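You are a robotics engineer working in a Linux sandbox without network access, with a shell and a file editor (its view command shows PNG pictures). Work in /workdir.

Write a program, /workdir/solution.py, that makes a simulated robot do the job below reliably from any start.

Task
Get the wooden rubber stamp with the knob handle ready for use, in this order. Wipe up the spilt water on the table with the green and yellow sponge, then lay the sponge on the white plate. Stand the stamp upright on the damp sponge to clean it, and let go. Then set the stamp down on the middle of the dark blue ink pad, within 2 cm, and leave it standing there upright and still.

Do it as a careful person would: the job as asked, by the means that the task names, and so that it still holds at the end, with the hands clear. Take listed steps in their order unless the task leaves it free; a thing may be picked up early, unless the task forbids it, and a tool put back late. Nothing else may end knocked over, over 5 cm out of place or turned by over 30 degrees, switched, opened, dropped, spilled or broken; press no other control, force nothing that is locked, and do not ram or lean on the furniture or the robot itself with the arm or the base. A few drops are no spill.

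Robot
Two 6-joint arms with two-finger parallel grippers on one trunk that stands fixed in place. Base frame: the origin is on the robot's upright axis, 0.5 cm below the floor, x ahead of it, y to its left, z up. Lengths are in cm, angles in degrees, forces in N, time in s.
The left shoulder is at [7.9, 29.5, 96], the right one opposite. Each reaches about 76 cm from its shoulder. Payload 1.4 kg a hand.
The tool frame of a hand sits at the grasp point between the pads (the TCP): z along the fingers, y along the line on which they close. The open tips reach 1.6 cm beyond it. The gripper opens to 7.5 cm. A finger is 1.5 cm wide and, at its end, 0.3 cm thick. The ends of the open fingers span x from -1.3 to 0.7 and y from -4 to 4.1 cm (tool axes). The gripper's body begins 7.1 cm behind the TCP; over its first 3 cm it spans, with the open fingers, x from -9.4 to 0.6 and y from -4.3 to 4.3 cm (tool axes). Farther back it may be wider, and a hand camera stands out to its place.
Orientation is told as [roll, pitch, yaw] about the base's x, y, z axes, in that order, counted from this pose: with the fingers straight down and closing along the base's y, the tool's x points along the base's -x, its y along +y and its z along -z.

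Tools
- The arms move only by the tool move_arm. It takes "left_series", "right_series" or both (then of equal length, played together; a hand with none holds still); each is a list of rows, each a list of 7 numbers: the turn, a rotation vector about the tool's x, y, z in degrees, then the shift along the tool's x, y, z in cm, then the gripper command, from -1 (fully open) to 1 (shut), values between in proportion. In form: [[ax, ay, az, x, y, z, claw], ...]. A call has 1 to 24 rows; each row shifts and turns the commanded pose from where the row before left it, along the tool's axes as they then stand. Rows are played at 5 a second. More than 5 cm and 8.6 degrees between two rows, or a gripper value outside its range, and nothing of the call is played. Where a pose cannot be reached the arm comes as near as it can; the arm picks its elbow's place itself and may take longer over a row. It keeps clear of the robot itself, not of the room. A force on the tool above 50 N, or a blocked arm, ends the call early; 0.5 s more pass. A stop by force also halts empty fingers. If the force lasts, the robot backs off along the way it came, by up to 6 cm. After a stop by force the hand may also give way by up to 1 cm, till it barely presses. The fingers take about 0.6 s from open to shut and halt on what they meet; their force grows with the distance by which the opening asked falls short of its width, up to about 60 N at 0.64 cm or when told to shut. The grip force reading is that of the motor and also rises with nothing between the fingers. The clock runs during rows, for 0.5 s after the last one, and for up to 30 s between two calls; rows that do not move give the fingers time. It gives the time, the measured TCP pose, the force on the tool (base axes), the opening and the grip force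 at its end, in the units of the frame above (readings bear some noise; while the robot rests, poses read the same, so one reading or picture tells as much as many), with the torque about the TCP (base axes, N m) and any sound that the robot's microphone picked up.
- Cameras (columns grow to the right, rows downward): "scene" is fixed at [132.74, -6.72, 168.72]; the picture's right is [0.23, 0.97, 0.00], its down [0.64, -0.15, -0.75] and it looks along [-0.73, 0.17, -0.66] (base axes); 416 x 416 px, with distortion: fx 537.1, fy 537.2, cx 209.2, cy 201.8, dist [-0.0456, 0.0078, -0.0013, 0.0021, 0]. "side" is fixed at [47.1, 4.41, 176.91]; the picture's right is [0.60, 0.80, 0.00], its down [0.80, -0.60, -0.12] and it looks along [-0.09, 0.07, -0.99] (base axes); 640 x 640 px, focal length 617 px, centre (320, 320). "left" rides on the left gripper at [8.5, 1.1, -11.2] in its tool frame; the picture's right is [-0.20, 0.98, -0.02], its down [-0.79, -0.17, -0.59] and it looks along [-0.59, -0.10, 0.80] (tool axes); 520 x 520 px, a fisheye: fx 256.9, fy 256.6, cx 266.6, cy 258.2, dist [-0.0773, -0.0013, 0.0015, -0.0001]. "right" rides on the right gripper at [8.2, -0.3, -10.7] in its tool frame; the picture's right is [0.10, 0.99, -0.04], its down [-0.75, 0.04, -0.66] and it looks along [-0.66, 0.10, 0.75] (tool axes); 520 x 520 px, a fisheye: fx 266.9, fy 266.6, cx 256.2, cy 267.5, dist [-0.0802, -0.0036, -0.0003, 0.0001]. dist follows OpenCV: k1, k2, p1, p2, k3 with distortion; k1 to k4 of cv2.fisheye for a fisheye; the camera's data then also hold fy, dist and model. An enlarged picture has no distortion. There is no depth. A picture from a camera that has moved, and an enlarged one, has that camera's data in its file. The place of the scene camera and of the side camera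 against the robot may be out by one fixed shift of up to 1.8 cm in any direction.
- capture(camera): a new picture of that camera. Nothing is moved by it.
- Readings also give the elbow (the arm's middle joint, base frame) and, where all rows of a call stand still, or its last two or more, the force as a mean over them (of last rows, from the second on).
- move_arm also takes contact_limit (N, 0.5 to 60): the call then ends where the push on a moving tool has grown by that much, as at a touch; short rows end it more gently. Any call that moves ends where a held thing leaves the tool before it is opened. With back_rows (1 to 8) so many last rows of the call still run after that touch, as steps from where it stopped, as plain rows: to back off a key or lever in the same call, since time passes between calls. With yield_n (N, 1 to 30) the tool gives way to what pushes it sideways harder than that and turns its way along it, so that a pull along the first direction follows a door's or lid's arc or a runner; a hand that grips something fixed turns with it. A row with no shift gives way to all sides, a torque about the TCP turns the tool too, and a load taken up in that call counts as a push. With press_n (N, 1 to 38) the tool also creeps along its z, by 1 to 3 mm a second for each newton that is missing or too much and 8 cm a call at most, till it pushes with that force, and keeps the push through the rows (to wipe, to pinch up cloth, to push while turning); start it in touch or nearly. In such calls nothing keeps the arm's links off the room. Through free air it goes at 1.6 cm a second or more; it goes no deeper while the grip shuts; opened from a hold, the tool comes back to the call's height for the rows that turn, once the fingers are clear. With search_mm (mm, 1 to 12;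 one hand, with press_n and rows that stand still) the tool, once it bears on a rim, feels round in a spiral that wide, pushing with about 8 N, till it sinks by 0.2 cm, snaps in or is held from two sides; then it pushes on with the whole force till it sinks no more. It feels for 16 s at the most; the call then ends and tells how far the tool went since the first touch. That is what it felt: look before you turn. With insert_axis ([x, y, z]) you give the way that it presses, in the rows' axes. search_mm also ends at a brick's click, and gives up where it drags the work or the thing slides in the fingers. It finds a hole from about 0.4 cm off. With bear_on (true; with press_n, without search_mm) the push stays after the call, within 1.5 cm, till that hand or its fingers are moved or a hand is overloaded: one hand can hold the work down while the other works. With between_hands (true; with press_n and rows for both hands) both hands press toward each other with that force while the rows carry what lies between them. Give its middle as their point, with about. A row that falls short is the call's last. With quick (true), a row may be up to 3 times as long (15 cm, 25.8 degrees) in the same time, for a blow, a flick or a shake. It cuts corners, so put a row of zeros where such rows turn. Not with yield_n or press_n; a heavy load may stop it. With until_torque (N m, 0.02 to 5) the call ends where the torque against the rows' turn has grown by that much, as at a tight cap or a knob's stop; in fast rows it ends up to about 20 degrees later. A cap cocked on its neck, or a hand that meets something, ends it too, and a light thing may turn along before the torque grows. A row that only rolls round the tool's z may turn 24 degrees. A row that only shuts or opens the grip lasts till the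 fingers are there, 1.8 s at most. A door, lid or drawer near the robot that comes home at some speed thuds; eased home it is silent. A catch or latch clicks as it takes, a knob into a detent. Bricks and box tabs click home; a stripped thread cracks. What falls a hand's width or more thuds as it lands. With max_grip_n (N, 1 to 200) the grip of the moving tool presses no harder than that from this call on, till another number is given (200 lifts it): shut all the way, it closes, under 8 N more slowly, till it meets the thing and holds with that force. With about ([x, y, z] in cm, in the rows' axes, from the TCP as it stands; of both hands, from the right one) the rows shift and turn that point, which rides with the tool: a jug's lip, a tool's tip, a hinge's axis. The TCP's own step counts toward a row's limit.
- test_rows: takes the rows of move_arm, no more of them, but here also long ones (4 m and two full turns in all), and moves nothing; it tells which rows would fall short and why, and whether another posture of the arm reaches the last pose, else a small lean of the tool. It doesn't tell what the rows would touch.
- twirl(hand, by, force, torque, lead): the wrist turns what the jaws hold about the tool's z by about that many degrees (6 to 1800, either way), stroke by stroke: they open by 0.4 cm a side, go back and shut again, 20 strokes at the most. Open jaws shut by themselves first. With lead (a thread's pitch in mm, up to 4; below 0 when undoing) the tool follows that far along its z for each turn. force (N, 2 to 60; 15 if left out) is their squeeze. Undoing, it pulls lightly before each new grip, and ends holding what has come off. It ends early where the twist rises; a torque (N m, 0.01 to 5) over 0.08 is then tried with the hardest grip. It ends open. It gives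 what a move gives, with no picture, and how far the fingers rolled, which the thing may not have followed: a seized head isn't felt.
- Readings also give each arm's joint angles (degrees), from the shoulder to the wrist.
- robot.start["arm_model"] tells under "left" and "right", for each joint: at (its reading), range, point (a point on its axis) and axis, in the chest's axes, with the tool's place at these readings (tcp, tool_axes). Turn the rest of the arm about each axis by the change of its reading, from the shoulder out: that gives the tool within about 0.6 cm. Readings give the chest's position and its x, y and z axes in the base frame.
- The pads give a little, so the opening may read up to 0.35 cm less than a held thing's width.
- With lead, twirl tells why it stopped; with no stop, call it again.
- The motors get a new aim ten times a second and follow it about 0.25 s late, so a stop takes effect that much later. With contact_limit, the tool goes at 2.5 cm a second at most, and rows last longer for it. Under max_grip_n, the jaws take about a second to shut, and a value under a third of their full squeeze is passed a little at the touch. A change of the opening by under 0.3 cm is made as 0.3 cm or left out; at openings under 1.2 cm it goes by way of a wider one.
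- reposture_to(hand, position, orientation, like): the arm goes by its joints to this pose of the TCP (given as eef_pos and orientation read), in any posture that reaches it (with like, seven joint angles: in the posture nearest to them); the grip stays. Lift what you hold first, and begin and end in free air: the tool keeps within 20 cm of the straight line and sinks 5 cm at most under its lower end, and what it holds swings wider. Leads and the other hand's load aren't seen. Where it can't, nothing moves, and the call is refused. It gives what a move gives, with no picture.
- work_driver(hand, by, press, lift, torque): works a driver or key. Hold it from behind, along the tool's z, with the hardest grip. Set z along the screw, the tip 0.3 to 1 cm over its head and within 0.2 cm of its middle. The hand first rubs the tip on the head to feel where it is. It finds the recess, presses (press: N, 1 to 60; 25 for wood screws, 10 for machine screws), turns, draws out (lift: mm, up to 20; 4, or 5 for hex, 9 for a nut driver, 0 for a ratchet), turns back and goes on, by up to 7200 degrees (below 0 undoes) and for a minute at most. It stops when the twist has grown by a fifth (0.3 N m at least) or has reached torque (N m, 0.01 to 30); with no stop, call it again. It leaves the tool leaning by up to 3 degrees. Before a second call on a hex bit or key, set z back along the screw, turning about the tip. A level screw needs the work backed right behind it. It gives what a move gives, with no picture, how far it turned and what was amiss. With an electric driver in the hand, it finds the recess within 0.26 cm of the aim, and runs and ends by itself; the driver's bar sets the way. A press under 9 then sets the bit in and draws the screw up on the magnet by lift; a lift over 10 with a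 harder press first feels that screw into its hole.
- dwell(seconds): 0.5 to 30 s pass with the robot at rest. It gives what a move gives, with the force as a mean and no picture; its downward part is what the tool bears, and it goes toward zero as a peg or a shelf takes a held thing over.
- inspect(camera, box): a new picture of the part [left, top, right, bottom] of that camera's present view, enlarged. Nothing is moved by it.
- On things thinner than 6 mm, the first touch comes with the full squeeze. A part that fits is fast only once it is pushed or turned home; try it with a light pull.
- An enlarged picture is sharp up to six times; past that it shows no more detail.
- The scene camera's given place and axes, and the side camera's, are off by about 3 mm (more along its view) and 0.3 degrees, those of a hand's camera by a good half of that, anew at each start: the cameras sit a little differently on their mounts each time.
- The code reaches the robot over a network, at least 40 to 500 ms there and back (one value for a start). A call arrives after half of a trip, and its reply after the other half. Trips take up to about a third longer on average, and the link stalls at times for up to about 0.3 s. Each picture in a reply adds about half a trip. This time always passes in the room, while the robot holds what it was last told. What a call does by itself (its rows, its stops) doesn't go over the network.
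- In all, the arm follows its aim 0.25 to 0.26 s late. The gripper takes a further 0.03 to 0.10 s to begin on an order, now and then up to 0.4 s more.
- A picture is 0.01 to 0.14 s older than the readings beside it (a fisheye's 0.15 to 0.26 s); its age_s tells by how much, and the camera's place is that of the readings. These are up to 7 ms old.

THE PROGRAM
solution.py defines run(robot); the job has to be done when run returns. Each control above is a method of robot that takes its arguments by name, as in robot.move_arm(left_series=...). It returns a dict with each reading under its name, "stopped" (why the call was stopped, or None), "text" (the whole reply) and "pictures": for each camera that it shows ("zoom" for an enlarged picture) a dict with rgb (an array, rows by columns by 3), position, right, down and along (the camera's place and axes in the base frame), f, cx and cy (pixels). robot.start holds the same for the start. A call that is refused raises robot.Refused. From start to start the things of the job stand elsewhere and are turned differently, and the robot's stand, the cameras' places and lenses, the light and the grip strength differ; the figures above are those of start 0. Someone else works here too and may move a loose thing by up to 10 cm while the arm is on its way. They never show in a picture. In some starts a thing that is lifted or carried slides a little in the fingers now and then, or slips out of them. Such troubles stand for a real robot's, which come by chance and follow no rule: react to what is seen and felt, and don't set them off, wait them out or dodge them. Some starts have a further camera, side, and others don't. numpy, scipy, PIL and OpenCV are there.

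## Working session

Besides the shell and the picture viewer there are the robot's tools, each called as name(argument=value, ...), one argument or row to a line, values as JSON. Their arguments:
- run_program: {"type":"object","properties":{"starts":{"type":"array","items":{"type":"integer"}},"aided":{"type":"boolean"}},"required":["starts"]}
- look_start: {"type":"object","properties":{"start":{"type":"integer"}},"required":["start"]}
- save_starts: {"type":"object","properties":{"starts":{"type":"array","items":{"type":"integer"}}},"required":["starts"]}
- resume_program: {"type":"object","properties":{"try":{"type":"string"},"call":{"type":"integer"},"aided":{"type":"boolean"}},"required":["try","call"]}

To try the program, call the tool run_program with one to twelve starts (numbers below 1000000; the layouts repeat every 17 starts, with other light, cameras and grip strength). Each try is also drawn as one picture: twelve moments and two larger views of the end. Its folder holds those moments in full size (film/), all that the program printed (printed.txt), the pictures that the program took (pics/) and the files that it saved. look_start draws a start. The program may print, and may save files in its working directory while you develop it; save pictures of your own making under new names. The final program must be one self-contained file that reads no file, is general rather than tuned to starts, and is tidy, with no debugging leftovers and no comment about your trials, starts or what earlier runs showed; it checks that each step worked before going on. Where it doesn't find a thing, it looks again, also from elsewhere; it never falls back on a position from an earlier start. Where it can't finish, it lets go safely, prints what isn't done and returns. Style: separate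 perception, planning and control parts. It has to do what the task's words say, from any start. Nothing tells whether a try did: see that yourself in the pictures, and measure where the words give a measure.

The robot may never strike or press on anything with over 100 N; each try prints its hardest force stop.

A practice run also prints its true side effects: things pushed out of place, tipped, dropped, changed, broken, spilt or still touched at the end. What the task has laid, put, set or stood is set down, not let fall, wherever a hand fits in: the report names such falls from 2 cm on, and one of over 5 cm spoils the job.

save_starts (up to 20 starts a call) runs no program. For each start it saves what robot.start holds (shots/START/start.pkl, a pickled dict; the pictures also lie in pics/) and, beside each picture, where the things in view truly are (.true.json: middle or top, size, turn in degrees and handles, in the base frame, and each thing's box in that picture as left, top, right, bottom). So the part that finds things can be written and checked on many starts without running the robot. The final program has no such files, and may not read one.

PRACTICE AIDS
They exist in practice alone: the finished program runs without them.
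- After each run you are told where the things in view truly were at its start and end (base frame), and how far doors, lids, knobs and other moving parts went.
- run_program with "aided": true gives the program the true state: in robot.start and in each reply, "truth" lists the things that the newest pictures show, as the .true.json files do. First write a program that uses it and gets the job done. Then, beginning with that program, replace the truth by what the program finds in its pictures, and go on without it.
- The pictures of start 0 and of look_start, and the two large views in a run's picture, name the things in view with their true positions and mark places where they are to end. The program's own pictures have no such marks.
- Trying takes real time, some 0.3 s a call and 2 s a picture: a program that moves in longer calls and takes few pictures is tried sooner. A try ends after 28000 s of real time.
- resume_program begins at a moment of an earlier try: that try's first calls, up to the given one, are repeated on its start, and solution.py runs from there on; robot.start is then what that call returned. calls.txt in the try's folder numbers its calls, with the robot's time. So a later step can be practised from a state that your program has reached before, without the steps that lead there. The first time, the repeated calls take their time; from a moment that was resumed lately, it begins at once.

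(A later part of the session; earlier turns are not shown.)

```bash
cd /workdir && cat src/16_world*
```

```text
# ----------------------------------------------------------------------------
# Perception: the arms, the things and the table
# ----------------------------------------------------------------------------

SIDES = ("left", "right")
FINGERS_DOWN = np.diag([-1.0, 1.0, -1.0])
ZONE = Chart((10, -65), (95, 65), 0.5)
WORK_AREA = np.linalg.norm(ZONE.places - (50, 0), axis=-1) < 47  # in front of the robot

# For each thing: its telling colour, that colour's height, and a radius that the colour
# fills and one that it stays within.
MARKS = {"plate": ("white", 1.9, 8.3, 9.5), "pad": ("navy", 1.0, 4.7, 6.5),
         "sponge": ("green", 3.0, 4.4, 6.2), "stamp": ("brown", 1.6, 2.4, 4.5)}


class Arm:
    """What is known of an arm. Its readings are off by joint offsets and a shift of its base;
    both are learnt from the hand camera."""

    FIRST_DOUBT = np.array([1.0, 1.5, 1.5, 2.5, 2.5, 2.5, 1.0, 1.0, 1.0])
    FRESH_DOUBT = np.array([0.1, 0.15, 0.2, 0.35, 0.35, 0.35, 0.08, 0.08, 0.1])

    def __init__(self, side, start):
        self.side = side
        chest = frame(start["chest position"], np.transpose(start["chest axes"]))
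        self.kinematics = Kinematics(start["arm_model"][side], chest)
        self.error = np.zeros(9)
        self.hand = Estimate(np.eye(4))
        self.take_readings(start)
        mount = inverse(self.read_pose) @ camera_pose(start["pictures"][side])
        self.camera = Estimate(mount, parent=self.hand)
        self.housing = apply(mount, grid((-1.2, 1.2), (-1.2, 1.2), (-2.3, 0)))
        # At the start the TCP is within about a centimetre of its reading.
        variance, slopes = np.diag(self.FIRST_DOUBT ** 2), self._slopes()[:3]
        gain = variance @ slopes.T @ np.linalg.inv(slopes @ variance @ slopes.T + np.eye(3))
        self.variance = variance - gain @ slopes @ variance

    def take_readings(self, reply):
        def own(name):
            return np.array(reply[f"{self.side}_{name}"], float)

        axes = Rotation.from_euler("xyz", own("orientation"), degrees=True).as_matrix()
        self.read_pose = frame(own("eef_pos"), axes @ FINGERS_DOWN)
        self.angles = own("joint angles")[Kinematics.JOINTS]
        self.opening = float(own("opening"))
        self.squeeze = float(own("finger_force"))
        self.hand.reset(self.pose_at(self.angles))

    def pose_at(self, angles):
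        return shifted(self.kinematics.forward(angles + self.error[:6])[0], self.error[6:])

    def solve(self, poses):
        """Joint readings that bring the hand to these true poses, and the degrees to spare."""
        return self.kinematics.solve(frame(-self.error[6:]) @ np.asarray(poses), self.error[:6])

    def spine(self, angles):
        """Points along the arm, from its foot to the wrist's outer motor."""
        _, places, axes = self.kinematics.forward(angles + self.error[:6])
        crossing = places[5] + axes[5] * ((places[4] - places[5]) @ axes[5])
        motor = crossing + 6 * unit(places[4] - crossing)
        crank = places[2] + 4.5 * unit(np.cross(places[3] - places[2], axes[1]))
        points = [places[0] - 5 * UP, places[1], places[2], crank, places[3], crossing, motor]
        return np.array(points) + self.error[6:]

    def screens(self, angles, with_camera=True):
        pose, spine = self.pose_at(angles), self.spine(angles)
        screens = [(link_shape(a, b, 5.3), np.eye(4), 0.3) for a, b in zip(spine, spine[1:])]
        if with_camera:
            stalk = Solid(self.housing, grid([-2], (-0.5, 0.5), (-12.5, -11.5)))
            screens += [(solid, pose, 0.6) for solid in self.gripper() + [stalk]]
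        return screens

    def gripper(self):
        return gripper_shape(round(max(self.opening, 0), 1))

    def _slopes(self):
        """How the hand's place and turn change with each error."""
        pose, places, axes = self.kinematics.forward(self.angles + self.error[:6])
        return np.block([[np.radians(np.cross(axes, pose[:3, 3] - places)).T, np.eye(3)],
                         [axes.T, np.zeros((3, 3))]])

    def loosen(self):
        self.variance = self.variance + np.diag(self.FRESH_DOUBT ** 2)
        slopes = self._slopes()
        spread = np.linalg.cholesky(slopes @ self.variance @ slopes.T)
        self.hand.reset(self.pose_at(self.angles), np.vstack([spread, np.zeros(6)]))

    def learn(self):
        gain = self.variance @ self._slopes().T @ np.linalg.inv(self.hand.spread[:6]).T
        self.error = self.error + gain @ self.hand.drift
        self.variance = self.variance - gain @ (np.eye(6) - self.hand.variance) @ gain.T
        self.hand.reset(self.pose_at(self.angles))

    @property
    def calibrated(self):
        slopes = self._slopes()[3:]
        return np.trace(slopes @ self.variance @ slopes.T) < 2.0


class World:
    """Where everything is, kept up to date from pictures."""

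    def __init__(self, start):
        self.arms = {side: Arm(side, start) for side in SIDES}
        self.cameras = {name: self.arms[name].camera if name in SIDES
                        else Estimate(camera_pose(data))
                        for name, data in start["pictures"].items()}
        self.fixed = [name for name in self.cameras if name not in SIDES]
        self.things = {name: Thing(name) for name in MARKS}
        self.table = TABLE_HEIGHT
        self.bare = np.linalg.norm(ZONE.places - (50, 0), axis=-1) < 25
        self.clutter = np.full(self.bare.shape, 99.0)  # distance from what isn't bare table
        self.outside = np.zeros(self.bare.shape)  # distance from the area among the things
        self.cover = {}

    def picture(self, name, data, wood=None):
        picture = Picture(data, self.cameras[name], wood)
        if wood is None:
            picture.learn_wood(ZONE.points(self.table)[self.bare][::3])
        return picture

    def take_readings(self, reply):
        for arm in self.arms.values():
            arm.take_readings(reply)

    def standing(self):
        return [t for t in self.things.values() if t.known and t.parent is None]

    def robot_screens(self, picture):
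        if picture not in self.cover:
            self.cover[picture] = [(solid, np.eye(4), 1.0) for solid in TRUNK] + [
                screen for arm in self.arms.values()
                for screen in arm.screens(arm.angles, arm.camera is not picture.camera)]
        return self.cover[picture] + [
            (solid, arm.hand.pose, 0.3) for arm in self.arms.values()
            if arm.camera is picture.camera for solid in arm.gripper()]

    def screens(self, picture, thing=None, margin=0.25):
        """What may hide the thing, or the table, in this picture."""
        others = [t for t in self.things.values()
                  if t.known and t is not thing and (thing is None or t.name != "plate")]
        if thing is not None and thing.name == "stamp":
            others = [t for t in others if apply(t.pose, t.points)[:, 2].max() > thing.place[2] + 1]
        return self.robot_screens(picture) + [(part, t.pose, margin)
                                              for t in others for part in t.parts]

    def fit(self, pictures, things, nodes, reaches):
        """Adjusts the nodes over narrowing search ranges; gives the last edges."""
        for reach in reaches:
            edges = [Edges(p, t, self.screens(p, t), reach) for p in pictures for t in things]
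            adjust(edges, nodes, reach)
        return edges

    def ground(self, name, point):
        """The height of what lies under a thing of this name at that point."""
        height = self.table
        for other in self.standing():
            if list(MARKS).index(other.name) < list(MARKS).index(name) and name != "pad":
                x, y, _ = abs(apply(inverse(other.pose), [*point[:2], other.place[2]]))
                half = other.points.max(0)
                if np.hypot(x, y) < half[0] if other.name == "plate" else (
                        x < half[0] and y < half[1]):
                    height = max(height, other.top[2])
        return height

    def stand(self, thing, pose):
        """Takes the thing to be resting at about this pose."""
        ground = self.ground(thing.name, pose[:3, 3])
        flat = level([*apply(pose, thing.middle)[:2], ground], yaw_of(pose))
        lean = 2 if thing.name == "sponge" else 8
        if thing.name in ("sponge", "stamp") and (tilt_of(pose) > 4 or pose[2, 3] > ground + 0.5):
            thing.reset(pose, doubt((1, 1, 0.3), (lean, lean, 15)))
        elif ground > self.table:
            thing.reset(flat, doubt((1, 1, 0.1), (lean / 2, lean / 2, 15)))
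        else:
            thing.reset(flat, doubt((1, 1, 0), (0, 0, 0 if thing.name == "plate" else 15),
                                    0 if thing.known else 0.02))

    def release(self, thing):
        """Takes the thing to have come to rest under where it was held, until it is seen."""
        fall = thing.lowest - self.ground(thing.name, thing.centre)
        self.stand(thing, shifted(thing.pose, -fall * UP))
        thing.sure = False

    def hold(self, thing, arm, local):
        """Takes the thing to be in the hand at about this pose."""
        flat_sided = thing.name == "sponge"
        swing, axes = ((0, 8, 2), local[:3, :3]) if flat_sided else ((6, 12, 6), np.eye(3))
        thing.reset(local, doubt((0.5, 0.15, 0.5), swing, lever=local[:3, 3], axes=axes), arm.hand)

    def sightings(self, name, picture, area):
        """Up to three points at which the picture shows the thing's colour in the right size."""
        colour, height, inner, outer = MARKS[name]
        tones, covered = ZONE.tones(picture, self.table + height)
        mask = has_colour(colour, tones)
        if name == "sponge":
            mask |= has_colour("yellow", tones)
        if name == "stamp":
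            mask &= tones[..., 2] < -0.13
        span = np.arange(-outer - 1.5, outer + 1.6, ZONE.cell)
        radius = np.hypot(*np.meshgrid(span, span))
        core, rim = radius < inner, (radius > outer) & (radius < outer + 1.5)
        score = cv2.filter2D(np.float32(mask & covered), -1, core / core.sum() - rim / rim.sum())
        score[distance_from(area) * ZONE.cell > 6] = 0
        points = ZONE.points(self.table + height)
        for _ in range(3):
            best = np.unravel_index(score.argmax(), score.shape)
            if score[best] < 0.25:
                return
            yield points[best]
            score[np.linalg.norm(points - points[best], axis=-1) < outer] = 0

    def guesses(self, thing, picture, stances, area):
        """Resting poses of the thing in that area that would explain the sightings in a picture."""
        levels = {self.table} | {t.top[2] for t in self.standing() if t.name != "stamp"}
        mark = thing.parts[0].points.mean(0)
        for sighting in self.sightings(thing.name, picture, area):
            ray = sighting - picture.eye
            for height in levels:
                point = sighting + ray * (height - self.table) / ray[2]
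                if abs(self.ground(thing.name, point) - height) > 0.01 or not ZONE.read(area, point):
                    continue
                for stance, yaw in product(stances, range(0, 180, 180 if thing.name == "plate" else 30)):
                    axes = turn([0, 0, yaw]) @ turn(stance)
                    lowest = (thing.points @ axes[2]).min()
                    yield frame([*(point - axes @ mark)[:2], height - lowest], axes)

    def search(self, thing, pictures, area, least=0):
        """Looks for a pose of the thing in that area with more than the least agreement."""
        former, size, trials = thing.pose, thing.scale, []
        proper, *others = STANCES[thing.name]
        for stances, picture in product(([proper], others), pictures):
            rough = []
            for guess in self.guesses(thing, picture, stances, area):
                thing.scale = size
                self.stand(thing, guess)
                edges = self.fit([picture], [thing], [thing], (1.6, 1.0, 0.5))
                rough.append((agreement(edges) * edges[0].matched(), thing.pose))
            for _, pose in sorted(rough, key=lambda trial: -trial[0])[:3]:
                thing.scale = size
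                self.stand(thing, pose)
                edges = self.fit(pictures, [thing], [thing], (1.0, 0.5, 0.3))
                if confirmed(edges) and agreement(edges) > least:
                    trials.append((agreement(edges), thing.pose, thing.scale))
            if any(trial[0] > 0.75 for trial in trials):
                break
        _, pose, thing.scale = max(trials, key=lambda trial: trial[0], default=(0, former, size))
        thing.known = thing.known or bool(trials)
        self.stand(thing, pose)
        return bool(trials)

    def follow(self, thing, pictures):
        """Finds a standing thing: where it was, or else round there, or at first anywhere."""
        if not thing.known:
            self.search(thing, pictures, WORK_AREA)
            return
        former = thing.pose
        distance = np.linalg.norm(ZONE.places - thing.centre[:2], axis=-1)
        self.stand(thing, former)
        edges = self.fit(pictures, [thing], [thing], (0.8, 0.4, 0.3))
        if not confirmed(edges):
            self.stand(thing, former)
            self.search(thing, pictures, (distance < 13) | (WORK_AREA & (self.clutter > 0)))
        elif agreement(edges) < 0.65:
            self.search(thing, pictures, distance < 8, agreement(edges))

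    def follow_held(self, thing, arm, pictures):
        """Finds how a held thing sits in the fingers, between which it may slide and swing."""
        former = thing.local
        trials = [(0.42, former)]
        for swing in (0, 15, -15, 30, -30, 50, -50, 70, -70, 90, -90):
            self.hold(thing, arm, frame(axes=turn([0, swing, 0])) @ former)
            edges = self.fit(pictures, [thing], [thing], (1.2, 0.8, 0.5, 0.3))
            if confirmed(edges):
                trials.append((agreement(edges) - 0.002 * gap(thing.local, former)[1], thing.local))
                if trials[-1][0] > (0.7 if thing.name == "stamp" else 0.55):
                    break
        self.hold(thing, arm, max(trials, key=lambda trial: trial[0])[1])

    def update(self, pictures):
        """Brings the things, and the hands whose pictures are given, up to date."""
        self.cover = {}
        fixed = [p for p in pictures if p.camera.parent is None]
        arms = [arm for arm in self.arms.values() if any(p.camera is arm.camera for p in pictures)]
        loose = [t for t in self.things.values() if t.parent is None]
        for thing in loose:
            self.follow(thing, fixed)
        for arm in arms:
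            self.align(arm, [p for p in pictures if p.camera is arm.camera])
        for thing in self.things.values():
            for arm in arms:
                if thing.parent is arm.hand:
                    self.follow_held(thing, arm, pictures)
            if arms and thing in loose:
                self.follow(thing, pictures)
        seen = []
        for thing in self.things.values():
            edges = self.fit(pictures, [thing], [], (0.3,)) if thing.known else []
            hidden = sum(e.expected for e in edges) < 50
            thing.sure = confirmed(edges) or (thing.sure and hidden)
            seen += [thing] * confirmed(edges)
        self.fit(pictures, seen, seen + [arm.hand for arm in arms], (0.4, 0.3))
        for arm in arms:
            arm.learn()

    def align(self, arm, pictures):
        """Finds the hand's true pose from the standing things in its own camera."""
        reaches = (1.0, 0.5, 0.3) if arm.calibrated else (3, 2, 1, 0.5, 0.3)
        arm.loosen()
        hand, trials = arm.hand, [(0, np.zeros(6))]
        for swing in [(0, 0, 0), *product((-1.2, 1.2), repeat=3)]:
            hand.nudge(np.r_[0, 0, 0, swing] - hand.drift)
            edges = self.fit(pictures, self.standing(), [hand], reaches)
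            trials.append((sum(e.matched() for e in edges if confirmed([e])), hand.drift))
            if agreement(edges) > 0.7:
                break
        hand.reset(hand.prior, hand.spread)
        hand.nudge(max(trials, key=lambda trial: trial[0])[1])

    def calibrate(self, pictures):
        """Settles the table's height, the things' sizes and the fixed cameras' poses."""
        self.cover = {}
        table = Estimate(frame(UP * TABLE_HEIGHT), doubt((0, 0, 1.2)))
        table.nudge((self.table - TABLE_HEIGHT) / 1.2)
        things, cameras = self.standing(), [self.cameras[name] for name in self.fixed]
        for camera in cameras:
            camera.reset(camera.pose, doubt(0.3, 0.2))
        for thing in things:
            size = thing.scale
            growth = 0.04 if thing.name == "plate" else 0.012
            thing.scale = 1.0
            thing.reset(level([*thing.place[:2], 0], yaw_of(thing.pose)),
                        doubt((2, 2, 0), (0, 0, 10), growth), table)
            thing.nudge([0, 0, 0, (size - 1) / growth])
        edges = self.fit(pictures, things, [table] + cameras + things, (1.5, 1.0, 0.5, 0.3, 0.2))
        self.table = table.place[2]
        for node in cameras + things:
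            node.reset(node.pose)
        return edges

    def marks(self, pictures, chart):
        """For each picture and cell: the table's tone against that of the wood around it.

        Cells that a picture doesn't show are masked.
        """
        points, layers = chart.points(self.table), []
        for picture in pictures:
            tones, shown = chart.tones(picture, self.table)
            shown &= unit(picture.eye - points)[..., 2] > 0.35
            for solid, pose, margin in self.screens(picture, margin=0.5):
                back = inverse(pose)
                shown[shown] = ~solid.hides(apply(back, picture.eye), apply(back, points[shown]),
                                            margin)
            tones = local_mean(tones, shown, 0.2 / chart.cell)
            wood = shown & (abs(tint(tones) + 0.02) < 0.1) & (tones[..., 0] > -0.9)
            for _ in range(3):
                excess = tones - local_mean(tones, wood, 3 / chart.cell)
                wood &= tint(excess) < 0.025
            layers.append(np.where(shown[..., None], excess, np.nan))
        return np.ma.masked_invalid(layers)

    def map_table(self, pictures):
        """Finds the bare table round the things; gives the points of the spilt water on it."""
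        layers = self.marks(pictures, ZONE)
        places = np.array([t.place[:2] for t in self.standing()])
        remoteness = np.linalg.norm(ZONE.places - places.mean(0), axis=-1)
        water = find_puddle(layers.mean(0), ZONE.cell, np.exp(-(remoteness / 50) ** 2))
        foreign = (abs(tint(layers)).min(0) > 0.07).filled(False) & ~grown(water, 3)
        self.clutter = distance_from(opened(foreign, 1)) * ZONE.cell
        corners = (np.vstack([places, ZONE.places[water]]) - ZONE.low)[:, ::-1] / ZONE.cell
        among = cv2.fillConvexPoly(np.zeros(water.shape, np.uint8), cv2.convexHull(np.int32(corners)), 1)
        self.outside = distance_from(among) * ZONE.cell
        self.bare = (self.outside < 14) & (self.clutter > 2) & ~water
        return ZONE.points(self.table)[water]

    def water_left(self, pictures, puddle):
        """The wet points in and round the former puddle, and which of its own points are shown."""
        chart = Chart(puddle.min(0) - 9, puddle.max(0) + 9, 0.25)
        tints = tint(self.marks(pictures, chart))
        wet = (tints.mean(0) > 0.025) & (tints.min(0) > 0.01)
        points = chart.points(self.table)[opened(wet.filled(False), 1)]
        near = np.linalg.norm(points[:, None] - puddle, axis=-1).min(1) < 1.5
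        return points[near], ~chart.read(np.ma.getmaskarray(wet), puddle)


def tint(tones):
    """Water makes the wood bluer and less red, whatever the light."""
    return tones[..., 2] - tones[..., 1]


def local_mean(values, valid, sigma):
    return blur(values * valid[..., None], sigma) / (blur(valid, sigma)[..., None] + 1e-3)


def grown(mask, radius):
    return cv2.dilate(np.uint8(mask), disc(radius)) > 0


def opened(mask, radius):
    """The mask without its parts that are narrower than that radius."""
    return cv2.morphologyEx(np.uint8(mask), cv2.MORPH_OPEN, disc(radius)) > 0


def distance_from(mask):
    return np.minimum(cv2.distanceTransform(np.uint8(mask == 0), cv2.DIST_L2, 5), 500)


def patches(values, thresholds, radius):
    """The connected areas, nowhere narrower than that radius, above each of the thresholds."""
    for threshold in thresholds:
        count, labels = cv2.connectedComponents(np.uint8(opened(values > threshold, radius)))
        yield from (labels == label for label in range(1, count))


def find_puddle(excess, cell, likelihood):
    """The best even, roundish patch that is a little bluer than the wood all round it."""
    known, excess = ~np.ma.getmaskarray(excess)[..., 0], excess.filled(0)
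    best, best_score = np.zeros(known.shape, bool), 0.15
    for patch in patches(tint(excess), (0.035, 0.02), 1 / cell):
        area = patch.sum() * cell ** 2
        if not 8 < area < 150:
            continue
        shore = grown(patch, 1.5 / cell) & ~grown(patch, 0.5 / cell)
        if known[shore].mean() < 0.5:
            continue
        tone = np.median(excess[patch], 0) - np.median(excess[shore & known], 0)
        contrast = tint(tone) - np.percentile(abs(tint(excess[shore & known])), 85)
        narrow, wide = np.sqrt(np.linalg.eigvalsh(np.cov(np.nonzero(patch))))
        unevenness = np.ptp(np.percentile(excess[patch][:, 0], [10, 90]))
        score = (min(contrast, 0.06) * min(area, 25) * known[shore].mean()
                 * likelihood[patch].mean() * np.exp(-(unevenness / 0.3) ** 4))
        if tint(tone) < 0.2 and -0.4 < tone[0] < 0.2 and wide < 2.5 * narrow and score > best_score:
            best, best_score = patch, score
    return best
```

```bash
cd /workdir && cat src/30_planning*
```

```text
# ----------------------------------------------------------------------------
# Planning
# ----------------------------------------------------------------------------

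OPEN = 7.5
HOVER = 2.5  # how high a held thing is carried over what lies below it
TIP_GAP = 0.8  # how far the fingertips stay above the sponge's underside
KNOB_IN_HAND = np.array([-0.6, 0.0, -0.3])
FINGERTIPS = grid((-1.3, 0.7), [0], [1.6])
RELAY_COST = 4.0  # of setting a thing down to take it anew
YAWS = np.arange(-180, 180, 10)
SPINS = np.array([level(0, yaw) for yaw in YAWS])


class Trouble(Exception):
    """A step can't be done."""


class Mishap(Trouble):
    """One try at a step went wrong; another may follow."""


class NoWay(Mishap):
    """No pose or path was found."""


def skin(points, spacing):
    """Points spread over the convex body with these corners."""
    hull = ConvexHull(points)
    shares = np.array([(a, b, 12 - a - b) for a in range(13) for b in range(13 - a)]) / 12
    spread = np.vstack([points, *(shares @ hull.points[hull.simplices])])
    return spread[np.unique(np.floor(spread / spacing), axis=0, return_index=True)[1]]


def hand_skin(arm, opening):
    solids = gripper_shape(round(opening, 1))
    return np.vstack([skin(solid.points, 2 if index < 2 else 4.5)
                      for index, solid in enumerate(solids)]
                     + [arm.housing, grid((1, 4), [0], [-12])])


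def box_distance(points, low, high):
    beyond = np.maximum(low - points, points - high)
    return np.linalg.norm(np.maximum(beyond, 0), axis=-1) + np.minimum(beyond.max(-1), 0)


def line_distance(points, a, b):
    share = np.clip((points - a) @ (b - a) / np.sum((b - a) ** 2), 0, 1)
    return np.linalg.norm(points - a - share[..., None] * (b - a), axis=-1)


def carried(poses, points):
    """The points as each of the poses carries them."""
    poses = np.asarray(poses)
    return points @ poses[:, :3, :3].transpose(0, 2, 1) + poses[:, None, :3, 3]


def tool_axes(yaw, tilt):
    """Fingers that lean from straight down by tilt, toward the direction yaw."""
    return turn([0, 0, yaw]) @ turn([0, -tilt, 0]) @ FINGERS_DOWN


def backed_off(pose, distance):
    """The pose from which the open hand comes in, and to which it withdraws."""
    return shifted(pose, distance * unit(UP - 0.6 * pose[:3, 2]))


def pressing(arm, pose):
    """The aim with which the arm, the softer the farther it reaches, bears down with a few N."""
    reach = np.linalg.norm((pose[:3, 3] - arm.kinematics.base)[:2])
    return shifted(pose, -(0.9 + (reach / 55) ** 2) * UP)


def lookout(arm, heading=-10, reach=15):
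    """A pose high up from which the hand camera sees the table; by default the parking pose."""
    base = arm.kinematics.base + arm.error[6:]
    inward = -np.sign(base[1])
    return frame(base + turn([0, 0, inward * heading]) @ [reach, 0, 8],
                 tool_axes(inward * (heading + 25), 22))


def stances(thing):
    """Poses in which the thing may rest over the origin: its proper one and, last, its present."""
    flipped = thing.name == "sponge" and tilt_of(thing.pose) > 90
    turns = [turn([180 * flipped, 0, 0])]
    if thing.name == "stamp" and tilt_of(thing.pose) > 35:
        turns.append(thing.pose[:3, :3])
    return [frame([*-(axes @ thing.middle)[:2], -(thing.points @ axes[2]).min()], axes)
            for axes in turns]


def grasps(thing, stance):
    """Grips (tool poses in the thing's frame) for that stance, and how little each is liked."""
    axis = stance[:3, 2]
    if thing.name == "sponge":
        choices = product((0, 180), (-12, 0, 10, 20, 28, 35, 40, 45))
    elif axis[2] > 0.99:
        choices = product(YAWS, (0, 10, 20, 30, 38, 45, 50, 55, 60, 65))
    else:
        heading = np.degrees(np.arctan2(axis[1], axis[0]))
        choices = product((heading, heading + 180), range(-45, 46, 5))
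    grips, dislike = [], []
    for yaw, tilt in choices:
        axes = tool_axes(yaw, tilt)
        reach = -(FINGERTIPS @ axes[2]).min()
        if thing.name == "sponge":
            place = (TIP_GAP + reach) * UP
            dislike.append(((tilt - 8) / 25) ** 2)
        else:
            place = apply(stance, UP * KNOB_HEIGHT) - axes @ KNOB_IN_HAND
            place[2] = max(place[2], 0.3 + reach)
            dislike.append(((np.degrees(np.arccos(-axes[:, 2] @ axis)) - 15) / 30) ** 2)
        grips.append(inverse(stance) @ frame(place, axes))
    return np.array(grips), np.array(dislike)


class Planner:
    """Chooses poses and paths for one arm in the world as it now stands."""

    def __init__(self, world, arm):
        self.world, self.arm = world, arm
        self.other = next(other for other in world.arms.values() if other is not arm)
        self.open_hand = hand_skin(arm, OPEN)

    def room(self, points, ignore=None, parked=True):
        """The points' distance from the things, the shelf and the other arm, parked or as it is."""
        distances = [box_distance(points - self.arm.error[6:], *SHELF) - 0.7]
        for thing in self.world.standing():
            if thing is ignore:
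                continue
            local = apply(inverse(thing.pose), points)
            if thing.name == "plate":
                beyond = np.hypot(local[..., 0], local[..., 1]) - PLATE_RADIUS * thing.scale
                above = local[..., 2] - np.interp(beyond, (-5, 0), (0, PLATE_HEIGHT))
                distances.append(box_distance(np.stack([beyond, above], -1), -20, 0))
            else:
                distances += [box_distance(local, part.points.min(0), part.points.max(0))
                              for part in thing.parts]
        angles = self.other.solve([lookout(self.other)])[0][0] if parked else self.other.angles
        spine, local = self.other.spine(angles), apply(inverse(self.other.pose_at(angles)), points)
        distances += [line_distance(points, a, b) - 6 for a, b in zip(spine, spine[1:])]
        distances += [box_distance(local, *box) - 1 for box in HAND_BOXES]
        return np.min(distances, 0)

    def strain(self, poses):
        """How awkward the poses are for the joints; infinite out of reach."""
        angles, spare = self.arm.solve(poses)
        spare = np.minimum(spare, self.arm.solve(frame(HOVER * UP) @ poses)[1] + 1.5)
        cost = ((np.maximum(14 - spare, 0) / 6) ** 2 + ((angles[:, 4] - 90) / 35) ** 2
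                + (angles[:, 5] / 90) ** 2)
        return np.where(spare > 3, cost, np.inf)

    def crowding(self, poses, points, ignore):
        """How near the poses bring these points to anything; infinite where they touch."""
        points = carried(poses, points)
        room = self.room(points, ignore).min(1)
        low = points[..., 2] < self.world.table + 4
        clutter = np.where(low, ZONE.read(self.world.clutter, points), 9).min(1)
        return np.where(room > 0.4, np.maximum(2.5 - room, 0) ** 2 + np.maximum(1.5 - clutter, 0),
                        np.inf)

    def cost(self, poses, ignore):
        """The cost of working with the hand in each of the poses."""
        poses = np.asarray(poses)
        distinct, back = np.unique(poses.reshape(-1, 16).round(4) + 0.0, axis=0, return_inverse=True)
        distinct = distinct.reshape(-1, 4, 4)
        cost = self.strain(distinct)
        body = self.open_hand[self.open_hand[:, 2] < -3]
        height = carried(distinct, body)[..., 2].min(1) - self.world.table
        cost += np.where(height > 0.8, np.maximum(2.5 - height, 0) ** 2, np.inf)
        fine = np.isfinite(cost)
        if fine.any():
            cost[fine] += self.crowding(distinct[fine], self.open_hand, ignore)
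        return cost[back.ravel()].reshape(poses.shape[:-2])

    def free_spot(self, thing):
        """A free place on the table that is handy for both arms."""
        points = ZONE.points(self.world.table)[::4, ::4].reshape(-1, 3)
        radius = np.linalg.norm(thing.points - thing.middle, axis=1).max()
        room = np.minimum(self.room(points, thing), ZONE.read(self.world.clutter, points))
        cost = (np.maximum(radius + 4 - room, 0) ** 2 + ZONE.read(self.world.outside, points)
                + np.maximum(SHELF[1, 0] + 15 - points[:, 0], 0))
        for arm in (self.arm, self.other):
            cost += ((np.linalg.norm((points - arm.kinematics.base)[:, :2], axis=1) - 44) / 6) ** 2
        return points[cost.argmin()]

    def strokes(self, sponge, grip, water):
        """The best way to wipe: its cost, and the sponge's poses at the two ends of the stroke."""
        options, stance = [], stances(sponge)[0]
        for spin, way in product(SPINS[::2], (0, 1)):
            axes = spin[:3, :3]
            low, high = (water @ axes).min(0), (water @ axes).max(0)
            middle, half = axes @ (low + high) / 2, np.maximum((high - low) / 2, 2.5)
            missed = max(half[1 - way] + 1.3 - SPONGE_SIZE[1 - way] / 2, 0)
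            for before, after in ((2, 2), (3, 0), (0, 3), (0, 0)):
                ends = [frame(middle + reach * axes[:, way], axes) @ stance
                        for reach in (-half[way] - before, half[way] + after)]
                options.append((ends, 2.5 * missed + 0.3 * (4 - before - after)))
        ends, cost = map(np.array, zip(*options))
        cost = cost + self.cost(ends @ grip, sponge).max(1)
        fine = np.isfinite(cost)
        if fine.any():
            crowding = self.crowding(ends[fine].reshape(-1, 4, 4), skin(sponge.points, 2.5), sponge)
            cost[fine] += crowding.reshape(-1, 2).max(1)
        return cost.min(), ends[cost.argmin()]

    def grasping(self, thing, poses, stance, stops):
        """The grips, and for each pose and grip the cost of taking the thing to its best stop."""
        grips, dislike = grasps(thing, stance)
        onward = self.placing(thing, grips, stops).min(1)
        return grips, dislike + onward + self.cost(poses[:, None] @ grips, thing)

    def placing(self, thing, grips, stops):
        """For each grip and stop: the cost of setting the thing down there, and of the rest."""
        return self.cost(stops.poses @ grips[:, None], thing) + stops.rest

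    def grasp(self, thing, stops, water=None):
        """The cost of the best grip for all that is to be done with the thing, and that grip."""
        grips, (cost,) = self.grasping(thing, thing.pose[None], stances(thing)[-1], stops)
        cost += 0.3 * self.cost([backed_off(thing.pose @ grip, 4) for grip in grips], thing)
        if water is not None:
            cost += [min(self.strokes(thing, grip, water)[0], 5 * RELAY_COST) for grip in grips]
        return cost.min(), grips[cost.argmin()]

    def viewpoint(self, points, load):
        """The tool's pose from which the hand camera sees these points best."""
        screens = [(solid, np.eye(4)) for solid in self.arm.gripper()]
        posture = frame(15 * UP, tool_axes(0, 30))
        if load:
            screens += [(part, inverse(load.local)) for part in load.parts]
            posture = frame(HOVER * UP) @ stances(load)[-1] @ inverse(load.local)
        places = np.vstack([ring(radius, self.world.table, 12) for radius in (3, 9, 13, 17)])
        places[:, :2] += points.mean(0)[:2]
        poses = np.vstack([frame(place) @ SPINS[::3] @ posture for place in places])
        camera, local = self.arm.camera.local, carried(np.linalg.inv(poses), points[::4])
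        rays = unit(local - camera[:3, 3])
        shown = (rays @ camera[:3, 2] > 0.6) & (np.sum(rays * poses[:, None, 2, :3], -1) < -0.42)
        for solid, back in screens:
            shown[shown] = ~solid.hides(apply(back, camera[:3, 3]), apply(back, local[shown]), 0.7)
        cost = self.cost(poses, load) + 30 * (1 - shown.mean(1))
        if load:
            cost += self.crowding(poses @ load.local, skin(load.points, 2.5), load)
        if cost.min() > 30:
            raise NoWay(f"the {self.arm.side} hand can't get a view")
        return poses[cost.argmin()]

    def route(self, goal, load=None):
        """True poses that lead to the goal, round or over whatever stands in the way."""
        arm, start = self.arm, self.arm.hand.pose
        points = hand_skin(arm, arm.opening)
        if load:
            points = np.vstack([points, apply(load.local, skin(load.points, 2))])
        change = arm.solve([goal])[0][0] - arm.angles
        way = goal[:3, 3] - start[:3, 3]
        count = int(max(np.linalg.norm(way) / 1.5, abs(change).max() / 4)) + 2
        shares = np.linspace(0, 1, count)[:, None]
        swept = np.array([arm.pose_at(arm.angles + share * change) for share in shares])
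        straight = start[:3, 3] + shares * way
        aside = np.sin(np.pi * shares) * unit(np.cross(UP, way))
        best, best_cost = None, np.inf
        for places in [swept[:, :3, 3]] + [straight + k * aside for k in (0, 5, -5, 10, -10, 16, -16)]:
            path = swept.copy()
            path[:, :3, 3] = places
            lifts = self.lifts(path, points, load)
            if lifts is None:
                continue
            path[:, 2, 3] += lifts
            path = np.array(between(start, path[0], 1)[:-1] + list(path) + between(path[-1], goal, 1))
            spare = arm.solve(path)[1]
            if spare.min() < min(0.5, spare[0] - 0.5):
                continue
            cost = (np.linalg.norm(np.diff(path[:, :3, 3], axis=0), axis=1).sum()
                    + (4 if load else 1) * lifts.max() + max(8 - spare.min(), 0))
            if load:
                cost += 0.5 * np.maximum(4 - ZONE.read(self.world.clutter, places), 0).sum()
            if cost < best_cost:
                best, best_cost = path, cost
        if best is None:
            raise NoWay(f"the {arm.side} hand has no clear path")
        return best

    def lifts(self, path, points, load):
        """How far to raise each pose of the path: an empty hand stays high, a load just clear."""
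        points = carried(path, points)
        height = points[..., 2].min(1) - self.world.table
        room = self.room(points, parked=False).min(1)
        steps = np.arange(len(path))

        def demand(values, wanted):
            """What is wanted, less what the path's own ends lack of it."""
            return np.minimum(wanted, np.minimum(values[0] + 0.7 * steps, values[-1] + 0.7 * steps[::-1]))

        lifts = demand(height, HOVER if load else np.maximum(height, STAMP_HEIGHT + 1)) - height
        lifts[[0, -1]] = 0
        needed = demand(room, 2.0) - 0.01
        for _ in range(30):
            tight = self.room(points + lifts[:, None, None] * UP, parked=False).min(1) < needed
            if not tight.any():
                return np.max(lifts - 1.0 * abs(steps - steps[:, None]), 1)
            lifts = lifts + 0.7 * tight
        return None


class Stops:
    """The poses in which a thing may be set down, with the cost of the rest of its way.

    Those on the support come first; the others lie on the table, to change the grip or hand.
    Without a support, the table is where the way ends.
    """

    def __init__(self, planners, thing, support):
        spot, proper = planners[0].free_spot(thing), stances(thing)[0]
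        self.point = support.top if support else spot
        nearer = self.point - 0.8 * unit(self.point * [1, 1, 0])
        self.poses = np.vstack([frame(point) @ SPINS @ proper for point in (self.point, nearer)])
        self.rest = np.repeat([0.0, 3.0], len(SPINS))
        self.on_support = len(self.poses) if support else 0
        for stance in stances(thing):
            poses = frame(spot) @ SPINS @ stance
            rest = np.min([p.grasping(thing, poses, stance, self)[1] for p in planners], (0, 2))
            self.poses = np.vstack([self.poses, poses])
            self.rest = np.r_[self.rest, RELAY_COST + rest]
```

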